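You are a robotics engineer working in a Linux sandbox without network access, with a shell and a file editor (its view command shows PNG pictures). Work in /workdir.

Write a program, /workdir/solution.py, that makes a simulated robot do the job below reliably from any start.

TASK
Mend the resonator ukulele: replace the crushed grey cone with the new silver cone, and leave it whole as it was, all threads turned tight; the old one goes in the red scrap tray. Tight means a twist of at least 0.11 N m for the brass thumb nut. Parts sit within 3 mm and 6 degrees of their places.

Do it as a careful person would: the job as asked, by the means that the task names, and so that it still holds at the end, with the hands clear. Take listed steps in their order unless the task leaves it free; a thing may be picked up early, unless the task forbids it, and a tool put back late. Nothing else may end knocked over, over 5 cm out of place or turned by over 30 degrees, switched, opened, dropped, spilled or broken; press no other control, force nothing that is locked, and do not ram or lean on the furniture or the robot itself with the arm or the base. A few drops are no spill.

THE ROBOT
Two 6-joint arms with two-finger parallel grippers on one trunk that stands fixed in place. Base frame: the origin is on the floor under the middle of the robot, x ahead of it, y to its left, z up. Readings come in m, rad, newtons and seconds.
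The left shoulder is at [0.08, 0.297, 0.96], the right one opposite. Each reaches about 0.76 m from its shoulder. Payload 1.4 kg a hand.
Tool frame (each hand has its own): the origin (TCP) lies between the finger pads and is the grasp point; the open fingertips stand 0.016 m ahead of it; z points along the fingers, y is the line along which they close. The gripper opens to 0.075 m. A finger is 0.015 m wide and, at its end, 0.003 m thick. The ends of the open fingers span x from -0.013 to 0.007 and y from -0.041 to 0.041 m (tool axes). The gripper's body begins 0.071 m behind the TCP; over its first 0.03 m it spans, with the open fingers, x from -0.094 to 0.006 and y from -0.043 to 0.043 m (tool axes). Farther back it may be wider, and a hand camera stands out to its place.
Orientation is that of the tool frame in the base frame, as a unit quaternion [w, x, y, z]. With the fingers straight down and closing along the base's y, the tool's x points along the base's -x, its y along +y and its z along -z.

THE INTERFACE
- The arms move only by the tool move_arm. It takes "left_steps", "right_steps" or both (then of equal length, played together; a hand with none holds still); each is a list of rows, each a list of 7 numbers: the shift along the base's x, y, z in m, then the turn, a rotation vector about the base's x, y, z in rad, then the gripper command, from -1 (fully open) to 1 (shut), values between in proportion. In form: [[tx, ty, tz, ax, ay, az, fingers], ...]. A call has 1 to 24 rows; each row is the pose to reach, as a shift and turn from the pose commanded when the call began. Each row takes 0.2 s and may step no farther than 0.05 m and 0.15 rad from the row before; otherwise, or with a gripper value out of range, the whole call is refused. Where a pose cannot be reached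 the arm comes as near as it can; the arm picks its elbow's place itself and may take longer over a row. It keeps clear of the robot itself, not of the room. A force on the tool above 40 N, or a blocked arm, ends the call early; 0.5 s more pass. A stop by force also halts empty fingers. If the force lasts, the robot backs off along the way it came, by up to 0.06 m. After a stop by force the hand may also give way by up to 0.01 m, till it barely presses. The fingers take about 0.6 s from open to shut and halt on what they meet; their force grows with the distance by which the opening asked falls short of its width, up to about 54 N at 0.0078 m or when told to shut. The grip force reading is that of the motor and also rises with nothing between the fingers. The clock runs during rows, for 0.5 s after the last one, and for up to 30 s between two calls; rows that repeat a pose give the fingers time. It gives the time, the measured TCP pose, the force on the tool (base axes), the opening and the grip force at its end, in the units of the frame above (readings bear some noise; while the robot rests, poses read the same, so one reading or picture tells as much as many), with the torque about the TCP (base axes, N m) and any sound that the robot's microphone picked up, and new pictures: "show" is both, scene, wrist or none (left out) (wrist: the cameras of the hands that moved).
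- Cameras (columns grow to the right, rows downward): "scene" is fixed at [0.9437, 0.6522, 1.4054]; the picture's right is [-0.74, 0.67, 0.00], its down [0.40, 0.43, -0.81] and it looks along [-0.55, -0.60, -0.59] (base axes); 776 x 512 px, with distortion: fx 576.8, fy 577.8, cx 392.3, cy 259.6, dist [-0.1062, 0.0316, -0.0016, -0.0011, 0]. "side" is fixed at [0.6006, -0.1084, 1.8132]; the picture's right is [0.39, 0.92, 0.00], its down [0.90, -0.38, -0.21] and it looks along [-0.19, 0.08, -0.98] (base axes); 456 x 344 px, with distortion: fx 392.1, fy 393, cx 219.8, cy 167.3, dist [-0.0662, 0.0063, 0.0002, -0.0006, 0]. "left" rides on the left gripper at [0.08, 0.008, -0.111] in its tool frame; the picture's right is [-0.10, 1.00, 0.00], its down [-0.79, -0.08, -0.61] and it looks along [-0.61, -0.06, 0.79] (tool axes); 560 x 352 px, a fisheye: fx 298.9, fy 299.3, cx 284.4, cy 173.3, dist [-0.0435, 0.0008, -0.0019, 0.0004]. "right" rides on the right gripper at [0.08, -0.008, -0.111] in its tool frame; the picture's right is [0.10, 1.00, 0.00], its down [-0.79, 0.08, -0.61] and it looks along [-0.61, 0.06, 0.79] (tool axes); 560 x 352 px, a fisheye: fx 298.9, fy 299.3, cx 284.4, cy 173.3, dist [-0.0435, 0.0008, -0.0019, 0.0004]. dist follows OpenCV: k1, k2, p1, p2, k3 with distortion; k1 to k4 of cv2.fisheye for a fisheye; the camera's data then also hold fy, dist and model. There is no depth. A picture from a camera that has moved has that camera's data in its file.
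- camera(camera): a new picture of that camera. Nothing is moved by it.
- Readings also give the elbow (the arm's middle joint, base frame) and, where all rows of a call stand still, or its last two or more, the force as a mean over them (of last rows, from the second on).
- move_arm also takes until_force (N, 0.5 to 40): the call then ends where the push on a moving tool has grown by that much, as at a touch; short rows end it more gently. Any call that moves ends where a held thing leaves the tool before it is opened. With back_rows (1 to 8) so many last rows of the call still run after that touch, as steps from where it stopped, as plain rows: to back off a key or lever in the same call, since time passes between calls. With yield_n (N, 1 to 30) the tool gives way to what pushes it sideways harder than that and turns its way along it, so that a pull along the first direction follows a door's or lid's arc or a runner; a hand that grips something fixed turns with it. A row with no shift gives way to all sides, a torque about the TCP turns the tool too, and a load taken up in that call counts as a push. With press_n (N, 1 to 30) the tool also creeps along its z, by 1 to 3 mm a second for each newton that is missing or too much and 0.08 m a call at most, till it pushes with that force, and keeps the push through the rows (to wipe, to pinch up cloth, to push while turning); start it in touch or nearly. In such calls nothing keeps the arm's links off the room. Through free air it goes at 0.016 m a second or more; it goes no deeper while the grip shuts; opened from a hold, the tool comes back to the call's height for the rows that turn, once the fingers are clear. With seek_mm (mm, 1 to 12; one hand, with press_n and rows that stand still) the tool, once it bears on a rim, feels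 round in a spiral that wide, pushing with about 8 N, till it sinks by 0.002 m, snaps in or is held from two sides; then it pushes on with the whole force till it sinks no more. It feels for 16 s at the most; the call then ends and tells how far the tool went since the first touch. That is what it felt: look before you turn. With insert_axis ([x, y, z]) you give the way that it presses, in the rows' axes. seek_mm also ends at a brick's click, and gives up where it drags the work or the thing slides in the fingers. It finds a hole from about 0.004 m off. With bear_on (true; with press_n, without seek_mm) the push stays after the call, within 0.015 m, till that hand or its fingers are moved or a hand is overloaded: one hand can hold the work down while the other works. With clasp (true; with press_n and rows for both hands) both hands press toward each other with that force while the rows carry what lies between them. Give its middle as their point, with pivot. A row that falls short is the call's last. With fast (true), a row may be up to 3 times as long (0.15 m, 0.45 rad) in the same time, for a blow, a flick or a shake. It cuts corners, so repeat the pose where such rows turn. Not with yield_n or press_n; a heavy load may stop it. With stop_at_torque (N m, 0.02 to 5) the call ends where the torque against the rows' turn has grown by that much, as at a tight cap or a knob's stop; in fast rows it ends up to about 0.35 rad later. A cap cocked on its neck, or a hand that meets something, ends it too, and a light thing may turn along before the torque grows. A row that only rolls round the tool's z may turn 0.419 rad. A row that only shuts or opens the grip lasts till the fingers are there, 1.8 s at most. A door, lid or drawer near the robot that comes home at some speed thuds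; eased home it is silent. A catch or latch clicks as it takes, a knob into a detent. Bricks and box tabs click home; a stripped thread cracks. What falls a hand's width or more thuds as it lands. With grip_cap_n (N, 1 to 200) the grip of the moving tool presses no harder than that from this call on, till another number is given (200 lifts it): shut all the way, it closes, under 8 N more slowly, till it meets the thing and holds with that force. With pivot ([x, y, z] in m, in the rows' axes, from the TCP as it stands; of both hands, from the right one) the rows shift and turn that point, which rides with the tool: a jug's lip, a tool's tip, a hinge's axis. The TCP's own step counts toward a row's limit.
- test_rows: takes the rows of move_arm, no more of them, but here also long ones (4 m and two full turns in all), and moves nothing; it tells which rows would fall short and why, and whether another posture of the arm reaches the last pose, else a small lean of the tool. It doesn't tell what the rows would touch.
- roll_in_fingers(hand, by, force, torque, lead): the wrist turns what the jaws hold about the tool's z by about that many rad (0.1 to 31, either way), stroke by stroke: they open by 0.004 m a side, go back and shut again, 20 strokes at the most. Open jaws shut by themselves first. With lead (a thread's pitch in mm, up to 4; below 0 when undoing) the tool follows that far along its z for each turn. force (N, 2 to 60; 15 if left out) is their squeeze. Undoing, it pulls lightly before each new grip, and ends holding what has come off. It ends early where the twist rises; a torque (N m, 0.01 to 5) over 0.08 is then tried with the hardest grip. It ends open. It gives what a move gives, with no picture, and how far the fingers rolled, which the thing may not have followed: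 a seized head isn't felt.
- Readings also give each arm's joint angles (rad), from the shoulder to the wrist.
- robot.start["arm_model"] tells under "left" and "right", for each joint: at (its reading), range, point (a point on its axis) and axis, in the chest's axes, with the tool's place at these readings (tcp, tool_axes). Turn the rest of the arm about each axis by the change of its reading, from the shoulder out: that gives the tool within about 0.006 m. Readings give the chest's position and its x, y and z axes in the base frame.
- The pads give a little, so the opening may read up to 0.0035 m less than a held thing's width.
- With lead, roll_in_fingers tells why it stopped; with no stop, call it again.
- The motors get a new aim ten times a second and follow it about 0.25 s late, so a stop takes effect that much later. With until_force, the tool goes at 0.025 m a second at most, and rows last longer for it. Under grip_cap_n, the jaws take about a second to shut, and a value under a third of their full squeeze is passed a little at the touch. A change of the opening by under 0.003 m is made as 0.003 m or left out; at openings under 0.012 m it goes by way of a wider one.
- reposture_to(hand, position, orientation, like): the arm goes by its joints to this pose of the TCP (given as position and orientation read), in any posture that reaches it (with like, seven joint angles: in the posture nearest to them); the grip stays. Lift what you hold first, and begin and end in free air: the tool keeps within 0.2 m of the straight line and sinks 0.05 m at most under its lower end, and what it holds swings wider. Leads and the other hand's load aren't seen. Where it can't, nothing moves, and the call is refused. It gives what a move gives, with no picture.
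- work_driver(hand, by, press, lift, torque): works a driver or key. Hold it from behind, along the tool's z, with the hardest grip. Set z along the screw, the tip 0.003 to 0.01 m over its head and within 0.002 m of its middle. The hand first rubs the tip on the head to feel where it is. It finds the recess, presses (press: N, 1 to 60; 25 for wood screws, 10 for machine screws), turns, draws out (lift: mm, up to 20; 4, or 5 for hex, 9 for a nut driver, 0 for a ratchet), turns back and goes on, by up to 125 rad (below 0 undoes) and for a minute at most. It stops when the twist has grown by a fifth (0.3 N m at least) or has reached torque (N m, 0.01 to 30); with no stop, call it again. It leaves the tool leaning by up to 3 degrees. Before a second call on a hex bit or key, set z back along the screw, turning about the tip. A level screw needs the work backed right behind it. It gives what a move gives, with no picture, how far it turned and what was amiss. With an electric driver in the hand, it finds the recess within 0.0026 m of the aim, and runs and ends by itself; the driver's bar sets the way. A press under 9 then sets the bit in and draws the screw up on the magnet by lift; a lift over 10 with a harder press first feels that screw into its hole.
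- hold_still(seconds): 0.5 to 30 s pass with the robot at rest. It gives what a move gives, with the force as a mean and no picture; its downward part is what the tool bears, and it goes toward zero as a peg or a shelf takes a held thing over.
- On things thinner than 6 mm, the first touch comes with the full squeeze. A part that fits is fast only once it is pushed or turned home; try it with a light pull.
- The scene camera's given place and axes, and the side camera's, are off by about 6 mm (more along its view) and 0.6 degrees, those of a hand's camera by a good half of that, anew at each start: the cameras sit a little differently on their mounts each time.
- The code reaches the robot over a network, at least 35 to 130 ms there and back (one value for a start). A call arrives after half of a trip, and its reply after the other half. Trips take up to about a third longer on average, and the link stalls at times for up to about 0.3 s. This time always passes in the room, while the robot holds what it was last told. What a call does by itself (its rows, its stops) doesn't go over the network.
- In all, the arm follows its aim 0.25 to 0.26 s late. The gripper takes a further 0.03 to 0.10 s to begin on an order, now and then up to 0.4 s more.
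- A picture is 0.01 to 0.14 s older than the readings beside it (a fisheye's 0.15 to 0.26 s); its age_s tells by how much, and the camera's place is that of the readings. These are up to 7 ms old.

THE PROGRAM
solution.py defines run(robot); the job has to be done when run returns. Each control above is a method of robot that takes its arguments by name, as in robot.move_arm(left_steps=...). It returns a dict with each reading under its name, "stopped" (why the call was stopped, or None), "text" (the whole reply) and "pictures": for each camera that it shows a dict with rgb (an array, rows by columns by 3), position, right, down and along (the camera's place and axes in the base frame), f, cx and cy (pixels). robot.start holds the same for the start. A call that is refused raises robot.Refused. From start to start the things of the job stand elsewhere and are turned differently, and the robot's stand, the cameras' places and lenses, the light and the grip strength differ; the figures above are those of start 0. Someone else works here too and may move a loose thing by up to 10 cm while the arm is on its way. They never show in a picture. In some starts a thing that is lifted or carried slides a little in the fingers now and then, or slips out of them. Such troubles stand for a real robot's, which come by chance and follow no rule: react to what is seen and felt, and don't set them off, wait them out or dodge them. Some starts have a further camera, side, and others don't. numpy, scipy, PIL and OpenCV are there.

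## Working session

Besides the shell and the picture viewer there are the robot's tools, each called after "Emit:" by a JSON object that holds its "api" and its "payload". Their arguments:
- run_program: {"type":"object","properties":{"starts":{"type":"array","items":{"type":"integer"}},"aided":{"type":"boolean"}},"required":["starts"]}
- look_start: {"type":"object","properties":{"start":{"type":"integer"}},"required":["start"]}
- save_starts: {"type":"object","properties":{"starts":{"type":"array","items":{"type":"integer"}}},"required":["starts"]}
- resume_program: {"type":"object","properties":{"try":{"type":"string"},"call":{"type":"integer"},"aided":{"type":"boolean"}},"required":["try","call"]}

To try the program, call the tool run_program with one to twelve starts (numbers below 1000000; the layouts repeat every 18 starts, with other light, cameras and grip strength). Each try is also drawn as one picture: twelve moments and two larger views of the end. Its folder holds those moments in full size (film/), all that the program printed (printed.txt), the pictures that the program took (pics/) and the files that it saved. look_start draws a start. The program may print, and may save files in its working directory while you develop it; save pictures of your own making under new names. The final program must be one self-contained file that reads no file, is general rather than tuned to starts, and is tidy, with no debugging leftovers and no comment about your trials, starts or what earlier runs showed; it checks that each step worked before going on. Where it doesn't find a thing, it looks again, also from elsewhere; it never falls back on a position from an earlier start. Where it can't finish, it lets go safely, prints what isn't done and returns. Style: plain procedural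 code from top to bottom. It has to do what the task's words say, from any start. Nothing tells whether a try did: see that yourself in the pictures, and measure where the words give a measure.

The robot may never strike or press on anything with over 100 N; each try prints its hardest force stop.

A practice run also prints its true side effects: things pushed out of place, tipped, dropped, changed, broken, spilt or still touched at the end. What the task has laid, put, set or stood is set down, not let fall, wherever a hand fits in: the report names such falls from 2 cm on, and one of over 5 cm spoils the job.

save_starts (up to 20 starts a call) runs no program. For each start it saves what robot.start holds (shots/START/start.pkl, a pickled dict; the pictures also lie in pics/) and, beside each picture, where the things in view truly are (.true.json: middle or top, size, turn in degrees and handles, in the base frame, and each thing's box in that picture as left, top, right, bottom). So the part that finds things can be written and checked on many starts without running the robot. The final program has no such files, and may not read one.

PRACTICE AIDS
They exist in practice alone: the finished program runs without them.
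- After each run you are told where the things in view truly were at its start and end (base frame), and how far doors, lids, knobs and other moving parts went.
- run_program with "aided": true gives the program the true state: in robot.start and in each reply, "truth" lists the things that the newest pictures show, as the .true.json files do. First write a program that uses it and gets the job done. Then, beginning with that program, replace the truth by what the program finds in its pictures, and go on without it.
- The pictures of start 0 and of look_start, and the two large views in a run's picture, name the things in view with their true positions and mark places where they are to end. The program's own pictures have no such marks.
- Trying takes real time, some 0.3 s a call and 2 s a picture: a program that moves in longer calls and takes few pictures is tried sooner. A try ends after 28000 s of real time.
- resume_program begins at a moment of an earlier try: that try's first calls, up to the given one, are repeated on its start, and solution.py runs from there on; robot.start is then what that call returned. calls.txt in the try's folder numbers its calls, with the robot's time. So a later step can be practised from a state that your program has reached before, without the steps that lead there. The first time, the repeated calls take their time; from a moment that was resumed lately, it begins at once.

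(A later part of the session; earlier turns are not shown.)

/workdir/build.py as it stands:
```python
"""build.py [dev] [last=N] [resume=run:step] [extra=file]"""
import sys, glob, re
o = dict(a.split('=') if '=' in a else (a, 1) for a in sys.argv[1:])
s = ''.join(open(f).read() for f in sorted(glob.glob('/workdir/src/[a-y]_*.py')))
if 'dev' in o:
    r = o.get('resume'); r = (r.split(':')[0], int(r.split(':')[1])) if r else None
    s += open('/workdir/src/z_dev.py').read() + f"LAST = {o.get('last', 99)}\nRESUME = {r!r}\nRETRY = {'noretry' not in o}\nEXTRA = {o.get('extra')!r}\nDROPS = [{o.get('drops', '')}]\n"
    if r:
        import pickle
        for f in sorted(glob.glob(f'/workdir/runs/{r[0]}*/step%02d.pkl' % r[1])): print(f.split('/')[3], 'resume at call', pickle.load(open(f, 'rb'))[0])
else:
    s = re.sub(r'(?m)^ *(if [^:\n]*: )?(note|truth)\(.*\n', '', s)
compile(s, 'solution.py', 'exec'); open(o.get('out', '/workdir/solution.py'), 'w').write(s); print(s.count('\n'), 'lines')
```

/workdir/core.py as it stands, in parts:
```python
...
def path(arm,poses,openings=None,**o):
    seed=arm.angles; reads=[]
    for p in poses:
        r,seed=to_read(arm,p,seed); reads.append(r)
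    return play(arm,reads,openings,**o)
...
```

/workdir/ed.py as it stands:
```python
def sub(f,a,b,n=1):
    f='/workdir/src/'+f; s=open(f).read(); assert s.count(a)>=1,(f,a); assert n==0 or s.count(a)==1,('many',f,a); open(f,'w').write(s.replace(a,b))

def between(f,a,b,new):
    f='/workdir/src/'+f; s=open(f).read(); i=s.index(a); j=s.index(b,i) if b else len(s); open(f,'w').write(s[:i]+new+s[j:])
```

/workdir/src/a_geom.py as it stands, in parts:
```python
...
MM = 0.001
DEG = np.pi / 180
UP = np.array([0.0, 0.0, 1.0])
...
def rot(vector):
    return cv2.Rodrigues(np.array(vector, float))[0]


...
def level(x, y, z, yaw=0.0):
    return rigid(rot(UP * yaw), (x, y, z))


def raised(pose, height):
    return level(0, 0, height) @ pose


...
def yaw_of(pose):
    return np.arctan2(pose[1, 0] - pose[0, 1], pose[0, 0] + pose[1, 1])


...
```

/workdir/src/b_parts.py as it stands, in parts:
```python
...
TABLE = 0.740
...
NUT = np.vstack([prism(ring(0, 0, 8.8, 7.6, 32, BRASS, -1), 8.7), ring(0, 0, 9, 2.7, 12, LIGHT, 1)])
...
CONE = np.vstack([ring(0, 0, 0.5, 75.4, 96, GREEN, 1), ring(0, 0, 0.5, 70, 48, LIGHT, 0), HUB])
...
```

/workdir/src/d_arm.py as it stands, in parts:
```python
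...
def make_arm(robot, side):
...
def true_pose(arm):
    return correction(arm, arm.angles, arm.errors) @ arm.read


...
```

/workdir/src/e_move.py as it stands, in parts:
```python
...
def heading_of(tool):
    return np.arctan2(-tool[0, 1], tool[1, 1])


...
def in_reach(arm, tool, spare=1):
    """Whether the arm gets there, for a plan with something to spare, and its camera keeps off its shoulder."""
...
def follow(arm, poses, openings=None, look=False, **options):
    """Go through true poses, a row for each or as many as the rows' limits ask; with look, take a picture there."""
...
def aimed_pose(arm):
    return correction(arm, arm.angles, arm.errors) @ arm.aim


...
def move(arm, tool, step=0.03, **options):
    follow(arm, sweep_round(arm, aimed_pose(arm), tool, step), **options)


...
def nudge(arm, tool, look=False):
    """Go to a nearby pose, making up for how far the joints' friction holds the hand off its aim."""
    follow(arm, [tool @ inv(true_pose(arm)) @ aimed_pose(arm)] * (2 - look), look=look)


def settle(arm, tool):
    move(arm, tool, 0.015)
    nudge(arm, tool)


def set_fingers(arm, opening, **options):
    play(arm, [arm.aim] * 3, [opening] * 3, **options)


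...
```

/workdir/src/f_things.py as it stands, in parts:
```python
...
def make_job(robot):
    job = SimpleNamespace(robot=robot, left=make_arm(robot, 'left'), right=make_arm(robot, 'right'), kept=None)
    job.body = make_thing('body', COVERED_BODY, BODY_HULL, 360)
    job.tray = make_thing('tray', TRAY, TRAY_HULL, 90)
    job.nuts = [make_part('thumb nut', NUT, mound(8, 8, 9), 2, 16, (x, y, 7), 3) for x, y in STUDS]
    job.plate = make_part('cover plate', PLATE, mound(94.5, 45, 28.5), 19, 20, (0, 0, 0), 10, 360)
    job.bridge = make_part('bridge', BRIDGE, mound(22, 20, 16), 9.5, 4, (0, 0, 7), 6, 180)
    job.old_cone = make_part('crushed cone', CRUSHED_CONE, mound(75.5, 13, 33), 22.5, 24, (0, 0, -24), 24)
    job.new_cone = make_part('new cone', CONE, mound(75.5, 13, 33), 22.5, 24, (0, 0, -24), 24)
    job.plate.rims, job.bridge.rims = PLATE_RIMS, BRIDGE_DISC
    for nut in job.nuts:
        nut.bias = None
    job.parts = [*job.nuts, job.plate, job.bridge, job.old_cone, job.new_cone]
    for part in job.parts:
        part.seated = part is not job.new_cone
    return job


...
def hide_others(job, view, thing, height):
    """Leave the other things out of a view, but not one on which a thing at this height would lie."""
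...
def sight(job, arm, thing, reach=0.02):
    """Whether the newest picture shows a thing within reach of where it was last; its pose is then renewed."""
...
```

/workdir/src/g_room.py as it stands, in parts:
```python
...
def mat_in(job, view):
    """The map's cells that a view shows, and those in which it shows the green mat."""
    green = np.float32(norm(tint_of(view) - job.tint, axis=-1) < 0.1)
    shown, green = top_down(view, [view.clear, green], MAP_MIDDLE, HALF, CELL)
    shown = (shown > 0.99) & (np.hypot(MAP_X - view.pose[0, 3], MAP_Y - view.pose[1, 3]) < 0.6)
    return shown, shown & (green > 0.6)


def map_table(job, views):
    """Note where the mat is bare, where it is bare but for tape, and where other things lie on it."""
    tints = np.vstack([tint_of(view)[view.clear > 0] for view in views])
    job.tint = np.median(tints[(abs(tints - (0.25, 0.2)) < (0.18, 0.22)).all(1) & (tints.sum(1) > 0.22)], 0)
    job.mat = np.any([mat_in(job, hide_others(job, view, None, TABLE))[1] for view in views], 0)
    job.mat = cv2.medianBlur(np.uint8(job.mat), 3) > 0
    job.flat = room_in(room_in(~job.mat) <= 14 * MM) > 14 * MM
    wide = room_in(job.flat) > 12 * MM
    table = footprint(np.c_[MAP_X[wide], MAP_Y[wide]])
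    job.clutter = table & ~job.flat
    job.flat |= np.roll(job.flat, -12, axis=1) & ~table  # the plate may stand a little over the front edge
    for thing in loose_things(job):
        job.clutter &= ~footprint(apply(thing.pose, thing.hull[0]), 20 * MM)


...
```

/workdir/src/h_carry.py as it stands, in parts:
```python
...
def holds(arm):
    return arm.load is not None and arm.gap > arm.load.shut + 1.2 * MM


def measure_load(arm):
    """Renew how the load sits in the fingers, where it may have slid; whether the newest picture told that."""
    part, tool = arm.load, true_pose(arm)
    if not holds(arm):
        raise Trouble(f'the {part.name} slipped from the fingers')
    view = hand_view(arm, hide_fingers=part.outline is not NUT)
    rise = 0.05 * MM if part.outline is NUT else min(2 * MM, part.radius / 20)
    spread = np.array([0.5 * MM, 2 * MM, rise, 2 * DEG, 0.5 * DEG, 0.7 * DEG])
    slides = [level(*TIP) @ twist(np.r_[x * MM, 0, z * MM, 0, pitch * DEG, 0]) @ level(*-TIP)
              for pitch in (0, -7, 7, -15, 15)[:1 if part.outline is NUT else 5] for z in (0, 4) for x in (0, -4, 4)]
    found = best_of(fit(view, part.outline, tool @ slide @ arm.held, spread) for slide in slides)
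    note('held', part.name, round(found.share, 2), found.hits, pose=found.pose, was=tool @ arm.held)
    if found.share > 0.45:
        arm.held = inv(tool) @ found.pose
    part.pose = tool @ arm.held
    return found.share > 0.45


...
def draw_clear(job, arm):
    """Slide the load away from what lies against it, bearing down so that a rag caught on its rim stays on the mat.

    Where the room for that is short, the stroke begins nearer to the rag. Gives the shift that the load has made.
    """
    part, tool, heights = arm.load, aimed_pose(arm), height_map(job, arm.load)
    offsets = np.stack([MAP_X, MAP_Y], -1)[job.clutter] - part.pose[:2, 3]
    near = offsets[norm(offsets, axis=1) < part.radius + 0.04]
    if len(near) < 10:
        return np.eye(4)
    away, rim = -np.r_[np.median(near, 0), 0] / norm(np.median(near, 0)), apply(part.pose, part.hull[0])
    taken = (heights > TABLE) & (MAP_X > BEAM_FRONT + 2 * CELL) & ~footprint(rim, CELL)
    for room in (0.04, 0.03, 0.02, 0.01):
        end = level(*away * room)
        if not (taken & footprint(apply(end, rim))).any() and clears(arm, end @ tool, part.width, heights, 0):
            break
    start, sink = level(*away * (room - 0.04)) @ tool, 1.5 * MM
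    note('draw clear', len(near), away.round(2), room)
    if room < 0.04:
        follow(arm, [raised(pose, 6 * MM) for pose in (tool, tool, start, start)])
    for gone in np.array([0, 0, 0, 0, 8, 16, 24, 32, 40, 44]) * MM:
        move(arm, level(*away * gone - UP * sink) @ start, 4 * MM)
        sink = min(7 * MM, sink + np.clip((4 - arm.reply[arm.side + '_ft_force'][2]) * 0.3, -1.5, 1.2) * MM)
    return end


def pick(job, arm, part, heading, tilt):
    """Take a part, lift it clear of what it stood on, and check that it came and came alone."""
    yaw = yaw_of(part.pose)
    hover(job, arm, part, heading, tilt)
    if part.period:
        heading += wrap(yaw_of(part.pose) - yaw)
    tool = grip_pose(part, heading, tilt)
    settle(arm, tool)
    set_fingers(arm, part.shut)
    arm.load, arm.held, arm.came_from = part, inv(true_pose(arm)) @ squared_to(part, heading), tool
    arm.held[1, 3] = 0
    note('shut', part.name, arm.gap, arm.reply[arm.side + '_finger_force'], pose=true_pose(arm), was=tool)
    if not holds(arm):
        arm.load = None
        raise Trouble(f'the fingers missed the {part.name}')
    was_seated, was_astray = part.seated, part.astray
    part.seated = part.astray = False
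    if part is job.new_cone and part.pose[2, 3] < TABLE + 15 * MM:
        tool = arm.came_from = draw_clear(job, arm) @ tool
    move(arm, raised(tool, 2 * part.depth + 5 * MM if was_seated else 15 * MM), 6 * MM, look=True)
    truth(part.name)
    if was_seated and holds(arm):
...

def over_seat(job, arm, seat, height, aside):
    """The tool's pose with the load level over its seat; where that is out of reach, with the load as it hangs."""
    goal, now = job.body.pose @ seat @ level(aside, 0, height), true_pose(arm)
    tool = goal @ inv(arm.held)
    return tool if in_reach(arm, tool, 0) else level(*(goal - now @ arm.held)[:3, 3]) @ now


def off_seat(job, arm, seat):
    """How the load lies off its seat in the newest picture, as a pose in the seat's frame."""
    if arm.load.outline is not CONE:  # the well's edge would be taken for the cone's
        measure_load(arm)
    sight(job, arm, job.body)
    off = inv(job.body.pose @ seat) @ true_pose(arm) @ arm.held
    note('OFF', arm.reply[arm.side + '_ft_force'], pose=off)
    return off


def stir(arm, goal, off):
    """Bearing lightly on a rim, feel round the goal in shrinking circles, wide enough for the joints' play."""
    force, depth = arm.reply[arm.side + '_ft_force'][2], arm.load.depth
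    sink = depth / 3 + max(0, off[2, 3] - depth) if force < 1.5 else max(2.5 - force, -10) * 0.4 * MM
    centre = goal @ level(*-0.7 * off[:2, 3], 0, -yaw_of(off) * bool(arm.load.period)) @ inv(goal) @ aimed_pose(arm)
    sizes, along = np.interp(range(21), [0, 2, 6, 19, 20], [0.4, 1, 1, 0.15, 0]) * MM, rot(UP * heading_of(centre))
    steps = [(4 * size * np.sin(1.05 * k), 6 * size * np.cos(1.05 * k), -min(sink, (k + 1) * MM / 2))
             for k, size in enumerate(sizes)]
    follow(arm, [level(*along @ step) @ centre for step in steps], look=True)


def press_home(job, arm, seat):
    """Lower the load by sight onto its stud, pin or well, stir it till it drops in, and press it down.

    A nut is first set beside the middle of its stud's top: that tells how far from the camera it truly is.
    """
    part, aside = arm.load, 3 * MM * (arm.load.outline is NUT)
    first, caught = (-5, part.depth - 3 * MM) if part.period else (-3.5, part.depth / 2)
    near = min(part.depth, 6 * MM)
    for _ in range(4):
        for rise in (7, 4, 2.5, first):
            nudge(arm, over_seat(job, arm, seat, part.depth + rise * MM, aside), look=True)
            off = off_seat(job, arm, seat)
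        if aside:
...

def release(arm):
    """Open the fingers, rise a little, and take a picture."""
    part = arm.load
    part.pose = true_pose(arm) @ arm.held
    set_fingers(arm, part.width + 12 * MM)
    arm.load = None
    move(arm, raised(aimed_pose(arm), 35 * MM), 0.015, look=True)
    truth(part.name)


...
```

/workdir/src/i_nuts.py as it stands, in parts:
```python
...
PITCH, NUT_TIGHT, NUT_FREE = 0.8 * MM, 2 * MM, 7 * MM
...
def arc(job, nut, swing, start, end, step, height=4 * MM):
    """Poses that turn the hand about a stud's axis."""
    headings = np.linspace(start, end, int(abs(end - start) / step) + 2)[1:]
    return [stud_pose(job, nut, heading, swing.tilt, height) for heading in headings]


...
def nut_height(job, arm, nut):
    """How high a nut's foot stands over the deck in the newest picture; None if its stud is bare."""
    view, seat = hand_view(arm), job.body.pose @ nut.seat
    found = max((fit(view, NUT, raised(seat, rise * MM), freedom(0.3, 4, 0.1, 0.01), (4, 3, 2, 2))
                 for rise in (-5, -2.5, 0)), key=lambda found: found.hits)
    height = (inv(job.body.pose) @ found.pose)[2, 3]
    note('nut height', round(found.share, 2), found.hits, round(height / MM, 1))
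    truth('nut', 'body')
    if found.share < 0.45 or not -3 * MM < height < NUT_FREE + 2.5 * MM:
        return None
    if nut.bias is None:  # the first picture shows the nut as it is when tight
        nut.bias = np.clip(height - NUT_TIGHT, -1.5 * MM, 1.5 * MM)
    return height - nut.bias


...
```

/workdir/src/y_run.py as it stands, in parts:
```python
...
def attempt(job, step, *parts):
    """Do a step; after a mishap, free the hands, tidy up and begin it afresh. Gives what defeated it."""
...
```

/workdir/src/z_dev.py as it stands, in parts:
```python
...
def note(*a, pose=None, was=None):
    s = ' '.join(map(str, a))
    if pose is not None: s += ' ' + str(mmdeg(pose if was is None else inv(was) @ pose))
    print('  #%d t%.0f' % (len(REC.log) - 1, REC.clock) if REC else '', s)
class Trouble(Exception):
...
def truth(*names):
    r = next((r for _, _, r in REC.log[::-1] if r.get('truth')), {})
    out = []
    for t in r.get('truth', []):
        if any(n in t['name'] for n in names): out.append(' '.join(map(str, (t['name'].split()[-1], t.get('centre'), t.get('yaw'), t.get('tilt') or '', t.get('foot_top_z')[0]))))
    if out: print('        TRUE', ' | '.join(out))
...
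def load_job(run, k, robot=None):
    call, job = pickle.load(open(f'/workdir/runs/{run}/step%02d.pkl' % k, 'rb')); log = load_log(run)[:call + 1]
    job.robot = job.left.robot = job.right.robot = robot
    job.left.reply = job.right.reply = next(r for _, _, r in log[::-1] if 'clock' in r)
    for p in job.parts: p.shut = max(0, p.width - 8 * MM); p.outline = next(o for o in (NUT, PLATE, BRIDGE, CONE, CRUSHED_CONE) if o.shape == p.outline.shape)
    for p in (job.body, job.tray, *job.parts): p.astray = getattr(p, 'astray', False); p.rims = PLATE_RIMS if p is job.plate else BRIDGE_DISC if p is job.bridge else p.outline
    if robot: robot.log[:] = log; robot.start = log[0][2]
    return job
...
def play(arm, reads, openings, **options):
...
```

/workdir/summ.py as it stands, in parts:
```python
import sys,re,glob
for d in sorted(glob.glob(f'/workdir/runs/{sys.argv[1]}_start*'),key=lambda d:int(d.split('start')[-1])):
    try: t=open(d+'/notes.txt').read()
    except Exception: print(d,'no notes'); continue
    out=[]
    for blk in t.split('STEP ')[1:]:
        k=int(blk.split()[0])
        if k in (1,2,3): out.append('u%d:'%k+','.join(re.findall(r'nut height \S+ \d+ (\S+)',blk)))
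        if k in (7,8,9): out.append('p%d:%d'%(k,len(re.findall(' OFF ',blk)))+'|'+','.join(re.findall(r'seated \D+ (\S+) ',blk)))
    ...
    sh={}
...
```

```bash
cd /workdir; for r in 033 034 035 037 038 039; do echo == $r; python3 summ.py $r | grep -v '  min' | sed -E 's/u[123]:[^ ]* //g; s/p[789]:([0-9]+)\|[^ ]*/p\1/g' | cut -c1-150; done
```

```text
== 033
0 p11 p5 p6 n10:32 tTT 1.9 n11:13 tTT 1.9 n12:11 tTT 1.4
2 p6 p5 p5 n10:7 tTT 0.6 n11:9 tTT 1.5 n12:21 tTT 1.3
3 p7 p5 p5 n10:31 tTT -0.2 n11:10 tTT 0.8 n12:10 tTT 0.2
5 p8 p6 p6 n10:12 tTT 1.5 n11:10 tTT 1.9 n12:7 tTT 2.2
6 p7 p6 p7 n10:11 tTT 0.8 n11:12 tTT 1.0 n12:10 tTT 0.8
8 p6 p5 p5 n10:11 tTT 1.1 n11:8 tTT 1.7 n12:7 tTT 2.3
9 p0
11 p7 p5 p5 n10:8 tTT 0.4 n11:11 tTT 1.3 n12:9 tTT 1.4
14 p6 p5 p6 n10:17 tTT 0.3 n11:10 tTT 1.5 n12:7 tTT 1.4
17 p6 p6 p5 n10:8 tTT 1.7 n11:9 tTT 1.5 n12:7 tTT 1.2
== 034
1 
4 
5 
6 
8 
9 
11 
14 
15 
17 
== 035
19 p9 p5 p5 n10:9 tTT 0.6 n11:12 tTT 1.7 n12:7 tTT 1.9
22 p8 p6 p6 n10:9 tTT 1.2 n11:8 tTT 1.9 n12:10 tTT 1.2
25 p6 p5 p9 n10:12 tTT 0.7 n11:24 tTT 1.8 n12:8 tTT 1.3
27 p7 p5 p8 n10:9 tTT 1.0 n11:10 tTT 1.6 n12:9 tTT 1.5
28 p6 p5 p5 n10:7 tTT 1.0 n11:11 tTT 1.6 n12:10 tTT 1.3
30 p7 p5 p7 n10:10 tTT 1.6 n11:11 tTT 2.2 n12:10 tTT 1.7
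31 p7 p5 p6 n10:10 tTT 2.1 n11:9 tTT 1.7 n12:8 tTT 2.0
33 p7 p5 p6 n10:8 tTT 1.1 n11:10 tTT 1.4 n12:11 tTT 1.3
34 p8 p5 p6 n10:11 tTT 1.9 n11:9 tTT 1.9 n12:10 tTT 2.1
1014 u3:1.7,6.6
2009 p6 p5 p5 n10:8 tTT 1.1 n11:9 tTT 2.2 n12:9 tTT 1.9
3005 p6 p5 p6 n10:9 tTT 1.9 n11:10 tTT 1.5 n12:9 tTT 1.4
== 037
5 
== 038
1014 
== 039
36 p8 p5 p7 n10:7 tTT 2.0 n11:9 tTT 2.2 n12:7 tTT 1.9
37 p6 p5 p5 n10:9 tTT -0.1 n11:21 tTT 1.1 n12:51 tTT 0.4
38 p6 p5 p6 n10:8 tTT 0.2 n11:10 tTT 1.7 n12:10 tTT 1.3
39 p8 p6 p7 n10:10 tTT 0.1 n11:22 tTT 1.1 n12:11 tTT 0.6
40 u3:1.7,6.5
41 u3:2.0,7.0
43 p6 p5 p19 n10:11 tTT 1.6 n11:33 tTFTT 0.7,2.0 n12:9 tTT 2.0
44 p6 p5 p0
45 p6 p6 p6 n10:9 tTT 1.6 n11:10 tTT 2.1 n12:9 tTT 1.9
48 p6 p5 p7 n10:9 tTT 1.5 n11:10 tTT 1.9 n12:11 tTT 1.8
50 p9 p6 p5 n10:11 tTT 1.0 n11:11 tTT 1.9 n12:11 tTT 1.9
52 u2:2.0,2.6
```

```bash
cd /workdir; cat > t55.py <<'E'
import re,glob,numpy as np
free=[];cal=[]
for d in sorted(glob.glob('runs/03[3-9]_start*')):
    try:t=open(d+'/notes.txt').read()
    except: continue
    for blk in t.split('STEP ')[1:]:
        k=int(blk.split()[0])
        if k not in (10,11,12): continue
        L=[(int(c),eval(f),[float(x) for x in o.split()]) for c,f,o in re.findall(r'#(\d+) t\d+ OFF (\[.*?\]) \[(.*?)\]',blk)]
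        for i,(c,f,o) in enumerate(L):
            if o[2]>6: free.append(f[2])
            if i and L[i-1][0]==c:
                rest=[x for x in L[i+1:i+8] if x[1][2]>2.3 and x[2][2]>1.5][:3]
                cal.append((d[5:],k,f[2],L[i-1][2][:3],[x[2][2] for x in rest]))
free=np.array(free);print(len(free),np.percentile(free,[0,1,5,50,95,99,100]))
f=np.array([c[2] for c in cal]);z=np.array([c[3][2] for c in cal]);x=np.array([c[3][0] for c in cal])
print(len(f),'F',np.percentile(f,[0,5,25,50,75,95,100]),'share<2.5',(f<2.5).mean())
print('z with contact',np.percentile(z[f>2.5],[0,5,50,95,100]),'x',np.percentile(x,[0,5,50,95,100]))
for c in cal:
    if c[2]<2.5: print(c)
E
python3 t55.py
```

```text
205 [-9.   -7.36 -1.08 -0.1   0.9   1.2   1.5 ]
104 F [-7.3   -0.47   0.7    3.55   6.075 10.055 12.8  ] share<2.5 0.3942307692307692
z with contact [-0.2    1.005  2.9    4.5    5.7  ] x [-0.2    2.6    3.5    4.385  4.6  ]
('033_start0', 10, 2.3, [4.4, -0.8, 1.0], [3.0, 3.1, 3.0])
('033_start0', 11, -0.2, [3.7, -0.8, 4.2], [])
('033_start0', 11, -7.3, [-0.2, -2.5, -1.7], [])
('033_start0', 12, 0.0, [3.1, -1.0, 2.7], [2.9])
('033_start11', 10, -0.9, [4.2, -1.9, 3.2], [])
('033_start14', 10, 0.3, [3.2, -1.4, 3.0], [2.8])
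('033_start14', 10, -0.6, [3.6, -0.7, 1.2], [2.8, 2.9, 3.0])
('033_start2', 10, 0.1, [3.8, 0.2, 1.0], [])
('033_start2', 11, 2.1, [3.2, -0.0, 2.3], [])
('033_start3', 10, 2.1, [3.4, -0.9, 1.5], [2.8, 2.8])
('033_start3', 11, 1.4, [2.9, -0.1, 2.0], [3.0])
('033_start3', 12, 0.1, [3.1, -1.2, 2.7], [2.6, 2.6])
('035_start19', 10, -0.5, [3.5, -0.3, 1.7], [2.6])
('035_start19', 12, 0.7, [3.2, -0.5, 2.0], [])
('035_start2009', 10, -0.6, [3.9, -1.4, 1.8], [])
('035_start22', 10, 1.1, [4.4, -1.4, 1.7], [2.1, 2.1])
('035_start22', 11, 0.5, [2.9, -1.0, 2.4], [])
('035_start22', 12, 0.1, [3.1, -1.2, 0.8], [2.3])
('035_start25', 10, 1.1, [3.8, -1.1, 2.1], [3.0, 2.8])
('035_start25', 11, 0.9, [3.8, -2.9, 4.3], [])
('035_start25', 11, -0.2, [3.1, -3.6, 5.6], [])
('035_start25', 11, -0.3, [2.6, 0.2, 0.4], [3.0, 3.0])
('035_start28', 10, 0.7, [3.8, -1.4, 1.1], [])
('035_start31', 10, 2.4, [4.2, -0.6, 1.0], [3.2, 3.3])
('035_start34', 10, 0.9, [3.9, -2.2, 3.9], [3.2, 3.0])
('039_start36', 10, -0.2, [3.9, -0.6, 2.8], [])
('039_start36', 11, 0.0, [3.3, -1.3, 3.7], [2.6])
('039_start36', 12, 1.4, [2.9, 1.1, -0.5], [])
('039_start37', 10, 1.2, [3.7, 0.1, 1.6], [1.8])
('039_start37', 12, -0.2, [3.3, -1.7, 2.1], [2.6, 2.7, 2.7])
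('039_start37', 12, 1.7, [3.4, -1.1, 1.8], [])
('039_start38', 10, 0.1, [3.2, -0.0, 0.1], [])
('039_start43', 10, -0.7, [3.7, 0.6, 1.0], [2.9])
('039_start43', 11, 0.4, [3.7, -2.4, 6.7], [])
('039_start43', 11, 0.3, [3.5, -0.7, 1.6], [])
('039_start43', 11, 0.3, [3.9, -3.3, 5.9], [])
('039_start43', 11, -0.2, [2.2, -0.3, 0.1], [3.0])
('039_start43', 12, 0.7, [3.5, -0.7, -0.5], [3.1])
('039_start45', 11, 2.1, [4.3, -1.8, 3.6], [3.0])
('039_start45', 12, 2.3, [3.2, -0.3, 1.0], [2.9])
('039_start50', 10, 0.0, [3.7, -1.3, 2.7], [1.7])
```

```bash
cd /workdir; cat ed.py; cat > e5.py <<'E'
from ed import *
between('src/h_carry.py', 'def over_seat(', 'def release(', '''def over_seat(job, arm, seat, height, aside):
    """The tool's pose with the load level over its seat; for a nut or out of reach, with the load as it hangs."""
    goal, now = job.body.pose @ seat @ level(aside, 0, height), true_pose(arm)
    tool = goal @ inv(arm.held)
    return tool if not aside and in_reach(arm, tool, 0) else level(*(goal - now @ arm.held)[:3, 3]) @ now


def off_seat(job, arm, seat):
    """How the load lies off its seat in the newest picture, as a pose in the seat's frame."""
    if arm.load.outline is not CONE:  # the well's edge would be taken for the cone's
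        measure_load(arm)
    sight(job, arm, job.body)
    off = inv(job.body.pose @ seat) @ true_pose(arm) @ arm.held
    note('OFF', arm.reply[arm.side + '_ft_force'], pose=off)
    return off


def gauge_nut(job, arm, seat):
    """Rest the nut beside the middle of its stud's top, which tells how far from the camera it is; whether it did."""
    for _ in range(6):
        if upthrust(arm) < 2.3:
            move(arm, raised(aimed_pose(arm), -1.5 * MM), look=True)
    off, line = off_seat(job, arm, seat), (arm.mount - arm.held)[:3, 3]
    miss = arm.load.depth - off[2, 3]
    if abs(miss) > 4.5 * MM or abs(off[0, 3]) < 1.5 * MM:
        return False
    arm.held = level(*line * miss / (true_pose(arm)[2, :3] @ line)) @ arm.held
    return True


def stir(arm, goal, off, track):
    """Bearing lightly on a rim, feel round the goal in shrinking circles, wide enough for the joints' play."""
    force, depth = upthrust(arm), arm.load.depth
    sink = depth / 3 + max(0, off[2, 3] - depth) if force < 1.5 else max(2.5 - force, -10) * 0.4 * MM
    centre = goal @ level(*-0.7 * off[:2, 3], 0, -yaw_of(off) * bool(arm.load.period)) @ inv(goal) @ aimed_pose(arm)
    sizes = np.interp(range(21), [0, 2, 6, 19, 20], [0.4, 1, 1, 0.15, 0]) * (1, 1, 0.6)[track % 3] * MM
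    angles, along = 1.05 * np.arange(21) + 2.4 * track, rot(UP * heading_of(centre))
    steps = np.c_[4 * sizes * np.sin(angles), 6 * sizes * np.cos(angles), -np.minimum(sink, np.arange(1, 22) * MM / 2)]
    follow(arm, [level(*along @ step) @ centre for step in steps], look=True)


def drops_in(job, arm, seat):
    """Stir the load till it drops onto its stud or pin or into its well, and press it down; whether it is home."""
    part, off = arm.load, off_seat(job, arm, seat)
    caught, near = part.depth - 3 * MM if part.period else part.depth / 2, min(part.depth, 6 * MM)
    for track in range(6):
        if off[2, 3] > caught and norm(off[:2, 3]) < 7 * MM:
            stir(arm, job.body.pose @ seat, off, track)
            off = off_seat(job, arm, seat)
    if off[2, 3] > caught or norm(off[:2, 3]) > near:
        return False
    move(arm, raised(true_pose(arm), -off[2, 3] - 3 * MM), 6 * MM, look=True)
    off = off_seat(job, arm, seat)
    truth(part.name)
    return holds(arm) and -part.depth < off[2, 3] < near / 2 and norm(off[:2, 3]) < near


def press_home(job, arm, seat):
    """Lower the load by sight into its seat; where it does not go in, lift it and begin again."""
    part, aside = arm.load, 3 * MM * (arm.load.outline is NUT)
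    for _ in range(5):
        for rise in (7, 4, 2.5, -5 if part.period else -3.5):
            off_seat(job, arm, seat)
            nudge(arm, over_seat(job, arm, seat, part.depth + rise * MM, aside), look=True)
        if (not aside or gauge_nut(job, arm, seat)) and drops_in(job, arm, seat):
            return
        move(arm, raised(true_pose(arm), part.depth + 12 * MM - off_seat(job, arm, seat)[2, 3]), 3 * MM, look=True)
    raise Trouble(f'the {part.name} does not go into its seat')


''')
sub('src/h_carry.py', '''    rise = 0.05 * MM if part.outline is NUT else min(2 * MM, part.radius / 20)
    spread = np.array([0.5 * MM, 2 * MM, rise, 2 * DEG, 0.5 * DEG, 0.7 * DEG])
''', '''    rise, lean = (0.05 * MM, 0.5) if part.outline is NUT else (min(2 * MM, part.radius / 20), 2)
    spread = np.array([0.5 * MM, 2 * MM, rise, lean * DEG, 0.5 * DEG, 0.7 * DEG])
''')
sub('src/h_carry.py', "np.clip((4 - arm.reply[arm.side + '_ft_force'][2]) * 0.3", "np.clip((4 - upthrust(arm)) * 0.3")
sub('src/h_carry.py', '''    settle(arm, tool)
    set_fingers(arm, part.shut)
''', '''    settle(arm, tool)
    for _ in range(3):
        if upthrust(arm) > 3:
            follow(arm, [raised(aimed_pose(arm), 1.5 * MM)] * 3)
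            note('eased', arm.reply[arm.side + '_ft_force'], pose=true_pose(arm), was=tool)
    set_fingers(arm, part.shut)
''')
sub('src/h_carry.py', '''def measure_load(arm):''', '''def upthrust(arm):
    return arm.reply[arm.side + '_ft_force'][2]


def measure_load(arm):''')
sub('src/g_room.py', '''    job.mat = np.any([mat_in(job, hide_others(job, view, None, TABLE))[1] for view in views], 0)
    job.mat = cv2.medianBlur(np.uint8(job.mat), 3) > 0
''', '''    shown, green = np.any([mat_in(job, hide_others(job, view, None, TABLE)) for view in views], 0)
    job.mat = cv2.medianBlur(np.uint8(green | job.mat & ~shown), 3) > 0
''')
sub('src/f_things.py', '''right=make_arm(robot, 'right'), kept=None)
''', '''right=make_arm(robot, 'right'),
                          mat=False, kept=None)
''')
sub('src/i_nuts.py', "for rise in (-5, -2.5, 0)), key", "for rise in (-5, -2.5, 0, 2.5)), key")
sub('src/i_nuts.py', "height < NUT_FREE + 2.5 * MM:", "height < NUT_FREE + 5 * MM:")
E
python3 e5.py; python3 build.py dev
```

```text
def sub(f,a,b,n=1):
    f='/workdir/src/'+f; s=open(f).read(); assert s.count(a)>=1,(f,a); assert n==0 or s.count(a)==1,('many',f,a); open(f,'w').write(s.replace(a,b))

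def between(f,a,b,new):
    f='/workdir/src/'+f; s=open(f).read(); i=s.index(a); j=s.index(b,i) if b else len(s); open(f,'w').write(s[:i]+new+s[j:])
1727 linesTraceback (most recent call last):
  File "/workdir/e5.py", line 2, in <module>
    between('src/h_carry.py', 'def over_seat(', 'def release(', '''def over_seat(job, arm, seat, height, aside):
    ~~~~~~~^^^^^^^^^^^^^^^^^^^^^^^^^^^^^^^^^^^^^^^^^^^^^^^^^^^^^^^^^^^^^^^^^^^^^^^^^^^^^^^^^^^^^^^^^^^^^^^^^^^^^
        """The tool's pose with the load level over its seat; for a nut or out of reach, with the load as it hangs."""
        ^^^^^^^^^^^^^^^^^^^^^^^^^^^^^^^^^^^^^^^^^^^^^^^^^^^^^^^^^^^^^^^^^^^^^^^^^^^^^^^^^^^^^^^^^^^^^^^^^^^^^^^^^^^^^^
    ...<67 lines>...
    
    
    ''')
    ^^^^
  File "/workdir/ed.py", line 5, in between
    f='/workdir/src/'+f; s=open(f).read(); i=s.index(a); j=s.index(b,i) if b else len(s); open(f,'w').write(s[:i]+new+s[j:])
                           ~~~~^^^
FileNotFoundError: [Errno 2] No such file or directory: '/workdir/src/src/h_carry.py'
```

```bash
cd /workdir; sed -i "s#'src/#'#" e5.py; python3 - <<'E'
s=open('/workdir/e5.py').read()
s=s.replace('''off_seat(job, arm, seat)[2, 3]), 3 * MM, look=True)
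    raise''','''off_seat(job, arm, seat)[2, 3]), 3 * MM, look=True)
        measure_load(arm)
    raise''')
open('/workdir/e5.py','w').write(s)
E
python3 e5.py; python3 - <<'E'
import sys; sys.path.insert(0,'/workdir')
from ed import *
sub('z_dev.py',"    if robot: robot.log[:] = log;","    job.mat = getattr(job, 'mat', False)\n    if robot: robot.log[:] = log;")
E
python3 build.py dev resume=039_start52:2 last=3; sed -n '/^def press_home/,/^def release/p' src/h_carry.py
```

```text
039_start52 resume at call 53
1748 lines
def press_home(job, arm, seat):
    """Lower the load by sight into its seat; where it does not go in, lift it and begin again."""
    part, aside = arm.load, 3 * MM * (arm.load.outline is NUT)
    for _ in range(5):
        for rise in (7, 4, 2.5, -5 if part.period else -3.5):
            off_seat(job, arm, seat)
            nudge(arm, over_seat(job, arm, seat, part.depth + rise * MM, aside), look=True)
        if (not aside or gauge_nut(job, arm, seat)) and drops_in(job, arm, seat):
            return
        move(arm, raised(true_pose(arm), part.depth + 12 * MM - off_seat(job, arm, seat)[2, 3]), 3 * MM, look=True)
        measure_load(arm)
    raise Trouble(f'the {part.name} does not go into its seat')


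def release(arm):
```

```bash
cd /workdir; cat > x6.py <<'E'
print('STEP 11 extra'); print(attempt(job, screw_on, job.nuts[1]))
E
python3 build.py dev resume=039_start52:2 last=2 extra=x6.py
```

```text
039_start52 resume at call 53
1748 lines
```

Emit:
{"api": "resume_program", "payload": {"try": "039_start52", "call": 53, "aided": true}}

```text
start 52: the program crashed; ended at 185 s after 4 calls; force stops 0; side effects: none; picture: runs/040_start52/film.png
truly, at the start (base frame, m): teal resonator ukulele body middle [0.527, 0.084, 0.774], turned -99.0 degrees; new silver cone middle [0.256, 0.408, 0.758], turned -109.0 degrees; round wooden bridge middle [0.533, 0.121, 0.813], turned -99.0 degrees; silver cover plate middle [0.533, 0.121, 0.813], turned -99.0 degrees; brass thumb nut middle [0.546, 0.205, 0.805], turned -99.0 degrees; brass thumb nut middle [0.589, 0.057, 0.805], turned -99.0 degrees; brass thumb nut middle [0.46, 0.077, 0.805], turned -99.0 degrees; crushed grey cone middle [0.533, 0.121, 0.792], turned -99.0 degrees; scrap top [0.301, -0.193, 0.744], turned -88.0 degrees; red scrap tray middle [0.301, -0.193, 0.754], turned -88.0 degrees; brass baseplate middle [0.45, -0.152, 0.747], turned -90.0 degrees; wound coil middle [0.535, -0.143, 0.746], turned -90.0 degrees; wound coil middle [0.593, -0.143, 0.746], turned -90.0 degrees
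truly, at the end (base frame, m): teal resonator ukulele body middle [0.527, 0.084, 0.774], turned -99.0 degrees; new silver cone middle [0.256, 0.408, 0.758], turned -109.0 degrees; round wooden bridge middle [0.533, 0.121, 0.813], turned -99.0 degrees; silver cover plate middle [0.533, 0.121, 0.813], turned -99.0 degrees; brass thumb nut middle [0.412, 0.197, 0.744], turned -134.0 degrees; brass thumb nut middle [0.589, 0.057, 0.805], turned -99.0 degrees; brass thumb nut middle [0.46, 0.077, 0.805], turned -99.0 degrees; crushed grey cone middle [0.533, 0.121, 0.792], turned -99.0 degrees; scrap top [0.301, -0.193, 0.744], turned -88.0 degrees; wound coil middle [0.593, -0.143, 0.746], turned -90.0 degrees; wound coil middle [0.535, -0.143, 0.746], turned -90.0 degrees; cream pickup cover middle [0.67, -0.148, 0.752], turned -90.0 degrees; ukulele neck leaflet middle [0.827, 0.148, 0.873], turned -90.0 degrees; steel pole piece middle [0.434, -0.441, 0.759], turned -90.0 degrees; steel pole piece middle [0.434, -0.475, 0.759], turned -90.0 degrees; brass baseplate middle [0.45, -0.152, 0.747], turned -90.0 degrees

Traceback (most recent call last):
  File "solution.py", line 1731, in run
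    try: e = attempt(job, *steps[k][1:]) if RETRY else steps[k][1](job, *steps[k][2:])
             ~~~~~~~^^^^^^^^^^^^^^^^^^^^
  File "solution.py", line 1621, in attempt
    step(job, *parts)
    ~~~~^^^^^^^^^^^^^
  File "solution.py", line 1508, in take_off
    unscrew(job, arm, part)
    ~~~~~~~^^^^^^^^^^^^^^^^
  File "solution.py", line 1448, in unscrew
    spin(job, arm, nut, swing, max(0, left) + 0.7 * PITCH if eased else left - PITCH, loose=eased)
    ~~~~^^^^^^^^^^^^^^^^^^^^^^^^^^^^^^^^^^^^^^^^^^^^^^^^^^^^^^^^^^^^^^^^^^^^^^^^^^^^^^^^^^^^^^^^^^
  File "solution.py", line 1379, in spin
    forth = back[-1:] * 3 * loose + arc(job, nut, swing, start, end, step)
            ~~~~~~~~~~~~~~^~~~~~~
TypeError: can't multiply sequence by non-int of type 'numpy.bool'
```

```bash
cd /workdir; python3 - <<'E'
from ed import *
sub('i_nuts.py',"forth = back[-1:] * 3 * loose + arc(","forth = back[-1:] * (3 if loose else 0) + arc(")
E
grep -n '\] \* [^ ]* \* \|\* (part\.\|\* bool\|\* look\|\* (2 - look' src/[a-y]*.py | cut -c1-170; python3 build.py dev resume=039_start52:2 last=2 extra=x6.py
```

```text
src/a_geom.py:90:        u = x * s + 2 * k[2] * x * y + k[3] * (r2 + 2 * x * x)
src/a_geom.py:91:        v = y * s + 2 * k[3] * x * y + k[2] * (r2 + 2 * y * y)
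src/e_move.py:66:    reads, gaps = reads[1:] + reads[-1:] * 2 * look, gaps + gaps[-1:] * 2 * look
src/e_move.py:108:    follow(arm, [tool @ inv(true_pose(arm)) @ aimed_pose(arm)] * (2 - look), look=look)
src/f_things.py:116:                         for k in (1, 2, 3) for angle in np.arange(6 * k) * np.pi / (3 * k)] * (part.outline is not NUT)
src/f_things.py:260:        searches = searches * bool(sightings) + [(0.13, turns_of(body), rise) for rise in (0, -0.012, 0.012)]
src/h_carry.py:34:    tool = level(*part.pose[:3, 2] * 25 * MM) @ grip_pose(part, heading, tilt)
src/h_carry.py:184:    centre = goal @ level(*-0.7 * off[:2, 3], 0, -yaw_of(off) * bool(arm.load.period)) @ inv(goal) @ aimed_pose(arm)
039_start52 resume at call 53
1748 lines
```

Emit:
{"api": "resume_program", "payload": {"try": "039_start52", "call": 53, "aided": true}}

```text
start 52: the program ran to its end; ended at 553 s after 132 calls; force stops 0; side effects: none; picture: runs/041_start52/film.png
truly, at the start (base frame, m): teal resonator ukulele body middle [0.527, 0.084, 0.774], turned -99.0 degrees; new silver cone middle [0.256, 0.408, 0.758], turned -109.0 degrees; round wooden bridge middle [0.533, 0.121, 0.813], turned -99.0 degrees; silver cover plate middle [0.533, 0.121, 0.813], turned -99.0 degrees; brass thumb nut middle [0.546, 0.205, 0.805], turned -99.0 degrees; brass thumb nut middle [0.589, 0.057, 0.805], turned -99.0 degrees; brass thumb nut middle [0.46, 0.077, 0.805], turned -99.0 degrees; crushed grey cone middle [0.533, 0.121, 0.792], turned -99.0 degrees; scrap top [0.301, -0.193, 0.744], turned -88.0 degrees; red scrap tray middle [0.301, -0.193, 0.754], turned -88.0 degrees; brass baseplate middle [0.45, -0.152, 0.747], turned -90.0 degrees; wound coil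 middle [0.535, -0.143, 0.746], turned -90.0 degrees; wound coil middle [0.593, -0.143, 0.746], turned -90.0 degrees
truly, at the end (base frame, m): teal resonator ukulele body middle [0.523, 0.084, 0.774], turned -100.0 degrees; new silver cone middle [0.256, 0.408, 0.758], turned -109.0 degrees; round wooden bridge middle [0.53, 0.12, 0.813], turned -100.0 degrees; silver cover plate middle [0.53, 0.121, 0.813], turned -100.0 degrees; brass thumb nut middle [0.412, 0.197, 0.744], turned -134.0 degrees; brass thumb nut middle [0.644, 0.059, 0.747], turned -146.0 degrees; brass thumb nut middle [0.456, 0.078, 0.805], turned -100.0 degrees; crushed grey cone middle [0.53, 0.121, 0.792], turned -100.0 degrees; scrap top [0.301, -0.193, 0.744], turned -88.0 degrees; steel pole piece middle [0.434, -0.441, 0.759], turned -90.0 degrees; steel pole piece middle [0.434, -0.475, 0.759], turned -90.0 degrees; steel pole piece middle [0.434, -0.509, 0.759], turned -90.0 degrees; steel pole piece middle [0.434, -0.543, 0.759], turned -90.0 degrees; pole block middle [0.452, -0.493, 0.747], turned -90.0 degrees; steel pole piece middle [0.47, -0.441, 0.759], turned -90.0 degrees; steel pole piece middle [0.47, -0.475, 0.759], turned -90.0 degrees
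  #102 t300 TROUBLE the thumb nut is not free
  #138 t402 TROUBLE the thumb nut is not on its stud
  #148 t429 TROUBLE the thumb nut cannot be taken where it is to go
  #168 t502 TROUBLE the thumb nut is no longer where it was
  #180 t544 TROUBLE the thumb nut is no longer where it was
GAVE UP the thumb nut is no longer where it was
```

```bash
cd /workdir; W=170 ./nt 041_start52 | grep -v 'sight body' | cut -c1-175 | head -110
```

```text
resumed from /workdir/runs/039_start52 0.0007348469228349631
STEP 2 take off thumb nut 2 call 53 t 0 real 0
  #54 t180 swing 45 -56 56
  #55 t182 nut height 0.95 42 1.9
        TRUE body [0.527, 0.084, 0.774] -99.0  0.74 | nut [0.589, 0.057, 0.805] -99.0  0.8 | nut [0.46, 0.077, 0.805] -99.0  0.8
  #74 t245 spun 17 0.0147 18.4 [0.1, 1.7, -0.1]
  #77 t249 nut height 0.95 42 5.4
        TRUE body [0.528, 0.081, 0.774] -100.0  0.74 | nut [0.59, 0.054, 0.809] 152.0  0.804 | nut [0.461, 0.075, 0.805] -100.0  0.8
  #80 t257 REPLY stopped in row 20 (left hand): the held thing left the tool; the commanded pose is now the measured one ['stopped in row 20 (left hand): the held thing l
  #80 t257 raised: stopped in row 20 (left hand): the held thing left the tool; the commanded pose is now the measured one
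  #80 t257 spun 1 0.0117 0.4 [-1.0, -0.4, 0.5]
  #81 t258 nut height 1.0 44 5.5
        TRUE body [0.528, 0.081, 0.774] -100.0  0.74 | nut [0.59, 0.054, 0.809] -179.0  0.804 | nut [0.461, 0.075, 0.805] -100.0  0.8
  #84 t266 REPLY stopped in row 18 (left hand): the held thing left the tool; the commanded pose is now the measured one ['stopped in row 18 (left hand): the held thing l
  #84 t266 raised: stopped in row 18 (left hand): the held thing left the tool; the commanded pose is now the measured one
  #84 t266 spun 1 0.0117 0.0 [1.3, -1.0, 1.0]
  #85 t267 nut height 0.93 41 5.5
        TRUE body [0.528, 0.081, 0.774] -100.0  0.74 | nut [0.59, 0.054, 0.809] -156.0  0.804 | nut [0.461, 0.075, 0.805] -100.0  0.8
  #88 t274 REPLY stopped in row 18 (left hand): the held thing left the tool; the commanded pose is now the measured one ['stopped in row 18 (left hand): the held thing l
  #88 t274 raised: stopped in row 18 (left hand): the held thing left the tool; the commanded pose is now the measured one
  #88 t274 spun 1 0.0117 0.6 [2.8, -1.2, -0.4]
  #89 t276 nut height 0.98 43 5.5
        TRUE body [0.528, 0.081, 0.774] -100.0  0.74 | nut [0.59, 0.054, 0.809] -146.0  0.804 | nut [0.461, 0.075, 0.805] -100.0  0.8
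        TRUE nut [0.59, 0.054, 0.809] -123.0  0.804 | nut [0.461, 0.075, 0.805] -100.0  0.8
  #93 t286 spun 1 0.0117 0.0 [-0.4, -0.6, -1.0]
  #96 t291 nut height 0.98 43 5.6
        TRUE body [0.528, 0.081, 0.774] -100.0  0.74 | nut [0.59, 0.054, 0.809] -109.0  0.804 | nut [0.461, 0.075, 0.805] -100.0  0.8
  #100 t296 shut thumb nut 0.0147 46.3 [ 1.1 -0.3  1.4  0.1  0.1  0.4]
        TRUE nut [0.584, 0.056, 0.809] -108.0  0.805 | nut [0.456, 0.078, 0.805] -100.0  0.801
  #101 t298 lifted [  0.1  -0.3   1.   -0.1   2.3 165.3]
  #102 t300 raised: the thumb nut is not free
  #102 t300 TROUBLE the thumb nut is not free
  #117 t332 sight new cone 0.89 135 [ 0.1 -0.3 -0.5  0.3  0.2 -0. ]
  #118 t335 grip left cover plate swing 10 tilt 20 spare 1 [454. 324. 740.   0.   0.   0.]
        TRUE cone [0.256, 0.408, 0.758] -109.0  0.74 | plate [0.53, 0.121, 0.813] -100.0  0.798 | cone [0.53, 0.121, 0.792] -100.0  0.774
  #119 t337 swing 40 -52 52
  #120 t339 nut height 0.93 41 5.8
        TRUE body [0.523, 0.084, 0.774] -100.0  0.74 | nut [0.412, 0.197, 0.744] -134.0  0.74 | nut [0.584, 0.056, 0.809] -108.0  0.804 | nut [0.456, 0.078, 0.805] -100.0
        TRUE nut [0.412, 0.197, 0.744] -134.0  0.74 | nut [0.585, 0.056, 0.809] 3.0  0.805 | nut [0.456, 0.078, 0.805] -100.0  0.8
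        TRUE nut [0.412, 0.197, 0.744] -134.0  0.74 | nut [0.585, 0.056, 0.809] 94.0  0.805 | nut [0.456, 0.078, 0.805] -100.0  0.8
        TRUE nut [0.412, 0.197, 0.744] -134.0  0.74 | nut [0.585, 0.056, 0.81] -176.0  0.805 | nut [0.456, 0.078, 0.805] -100.0  0.8
        TRUE nut [0.412, 0.197, 0.744] -134.0  0.74 | nut [0.585, 0.055, 0.81] -86.0  0.805 | nut [0.456, 0.078, 0.805] -100.0  0.8
        TRUE nut [0.412, 0.197, 0.744] -134.0  0.74 | nut [0.585, 0.055, 0.81] 4.0 1 0.805 | nut [0.456, 0.078, 0.805] -100.0  0.8
        TRUE nut [0.412, 0.197, 0.744] -134.0  0.74 | nut [0.586, 0.054, 0.813] 94.0 1 0.808 | nut [0.456, 0.078, 0.805] -100.0  0.8
        TRUE nut [0.412, 0.197, 0.744] -134.0  0.74 | nut [0.644, 0.059, 0.747] -146.0 90 0.737 | nut [0.456, 0.078, 0.805] -100.0  0.8
  #135 t397 spun 7 0.0123 0.0 [-0.2, -0.1, 0.7]
  #138 t402 nut height 0.2 9 9.7
        TRUE body [0.523, 0.084, 0.774] -100.0  0.74 | nut [0.412, 0.197, 0.744] -134.0  0.74 | nut [0.644, 0.059, 0.747] -146.0 90 0.737 | nut [0.456, 0.078, 0.805] -100
  #138 t402 raised: the thumb nut is not on its stud
  #138 t402 TROUBLE the thumb nut is not on its stud
  #145 t418 back in seat 0.14 [ 0. -0.  0.  0.  0. -0.]
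  #145 t418 askew thumb nut 1.0 [(0.8, 0.54, 0.04, 0.83), (0.8, 0.54, 0.03, 0.83)] [557.2  -6.2 800.7   0.    0.   -0. ]
        TRUE nut [0.412, 0.197, 0.744] -134.0  0.74 | nut [0.644, 0.059, 0.747] -146.0 90 0.737 | nut [0.456, 0.078, 0.805] -100.0  0.8
  #148 t429 back in seat 0.2 [ 0. -0.  0.  0.  0. -0.]
  #148 t429 askew thumb nut 1.79 [(1.6, 0.48, -0.11, 0.74), (1.5, 0.56, -0.02, 0.8)] [ 483.  -110.   741.9    0.     0.    -0.1]
        TRUE nut [0.412, 0.197, 0.744] -134.0  0.74 | nut [0.644, 0.059, 0.747] -146.0 90 0.737 | nut [0.456, 0.078, 0.805] -100.0  0.8
  #148 t429 raised: the thumb nut cannot be taken where it is to go
  #148 t429 TROUBLE the thumb nut cannot be taken where it is to go
  #155 t450 back in seat 0.14 [ 0. -0.  0.  0.  0. -0.]
  #155 t450 askew thumb nut 0.98 [(0.8, 0.52, -0.02, 0.82), (0.8, 0.51, -0.01, 0.84)] [ 486.6 -115.4  740.     0.     0.     0. ]
        TRUE nut [0.412, 0.197, 0.744] -134.0  0.74 | nut [0.644, 0.059, 0.747] -146.0 90 0.737 | nut [0.456, 0.078, 0.805] -100.0  0.8
  #158 t461 back in seat 0.16 [ 0. -0.  0.  0.  0. -0.]
  #158 t461 askew thumb nut 1.16 [(1.1, 0.46, -0.1, 0.74), (1.0, 0.49, -0.11, 0.74)] [460.8 -99.5 742.5   0.    0.    0.1]
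        TRUE nut [0.412, 0.197, 0.744] -134.0  0.74 | nut [0.644, 0.059, 0.747] -146.0 90 0.737 | nut [0.456, 0.078, 0.805] -100.0  0.8
  #161 t470 likely thumb nut 0.76 [456.   65.5 800.    0.    0.    0. ]
  #161 t470 likely thumb nut 0.68 [ 471.  -126.5  800.     0.     0.     0. ]
  #164 t482 back in seat 0.16 [ 0. -0.  0.  0.  0. -0.]
  #164 t482 askew thumb nut 1.25 [(1.0, 0.48, -0.01, 0.79), (0.9, 0.55, -0.02, 0.8)] [448.9 -75.4 771.7   0.    0.   -0. ]
        TRUE nut [0.412, 0.197, 0.744] -134.0  0.74 | nut [0.644, 0.059, 0.747] -146.0 90 0.737 | nut [0.456, 0.078, 0.805] -100.0  0.8
  #167 t495 back in seat 0.09 [ 0. -0.  0.  0.  0. -0.]
  #167 t495 askew thumb nut 1.68 [(1.2, 0.46, -0.1, 0.74), (1.2, 0.45, -0.1, 0.75)] [ 444.8 -114.   735.3    0.     0.     0. ]
        TRUE nut [0.412, 0.197, 0.744] -134.0  0.74 | nut [0.644, 0.059, 0.747] -146.0 90 0.737 | nut [0.456, 0.078, 0.805] -100.0  0.8
  #167 t495 grip left thumb nut swing 0 tilt 35 spare 0 [390. -20. 740.   0.   0.   0.]
  #168 t502 sight thumb nut 0.34 15 [ 4.5 -9.3  0.1 -0.4 -0.2  0. ]
  #168 t502 raised: the thumb nut is no longer where it was
  #168 t502 TROUBLE the thumb nut is no longer where it was
  #176 t523 back in seat 0.2 [ 0. -0.  0.  0.  0. -0.]
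  #176 t523 askew thumb nut 0.77 [(0.7, 0.52, -0.01, 0.83), (0.7, 0.51, -0.01, 0.84)] [437.8 -20.9 832.5   0.    0.    0. ]
        TRUE nut [0.412, 0.197, 0.744] -134.0  0.74 | nut [0.644, 0.059, 0.747] -146.0 90 0.737 | nut [0.456, 0.078, 0.805] -100.0  0.8
  #179 t536 back in seat 0.09 [ 0. -0.  0.  0.  0. -0.]
  #179 t536 askew thumb nut 1.77 [(1.4, 0.45, -0.1, 0.76), (1.3, 0.46, -0.1, 0.74)] [ 462.4 -100.3  736.5    0.     0.    -0. ]
        TRUE nut [0.412, 0.197, 0.744] -134.0  0.74 | nut [0.644, 0.059, 0.747] -146.0 90 0.737 | nut [0.456, 0.078, 0.805] -100.0  0.8
  #179 t536 grip left thumb nut swing 0 tilt 40 spare 0.5 [390. -20. 740.   0.   0.   0.]
  #180 t544 sight thumb nut 0.36 16 [ 8.8 -2.7 -0.1  1.   0.1 -0. ]
  #180 t544 raised: the thumb nut is no longer where it was
  #180 t544 TROUBLE the thumb nut is no longer where it was
GAVE UP the thumb nut is no longer where it was
```

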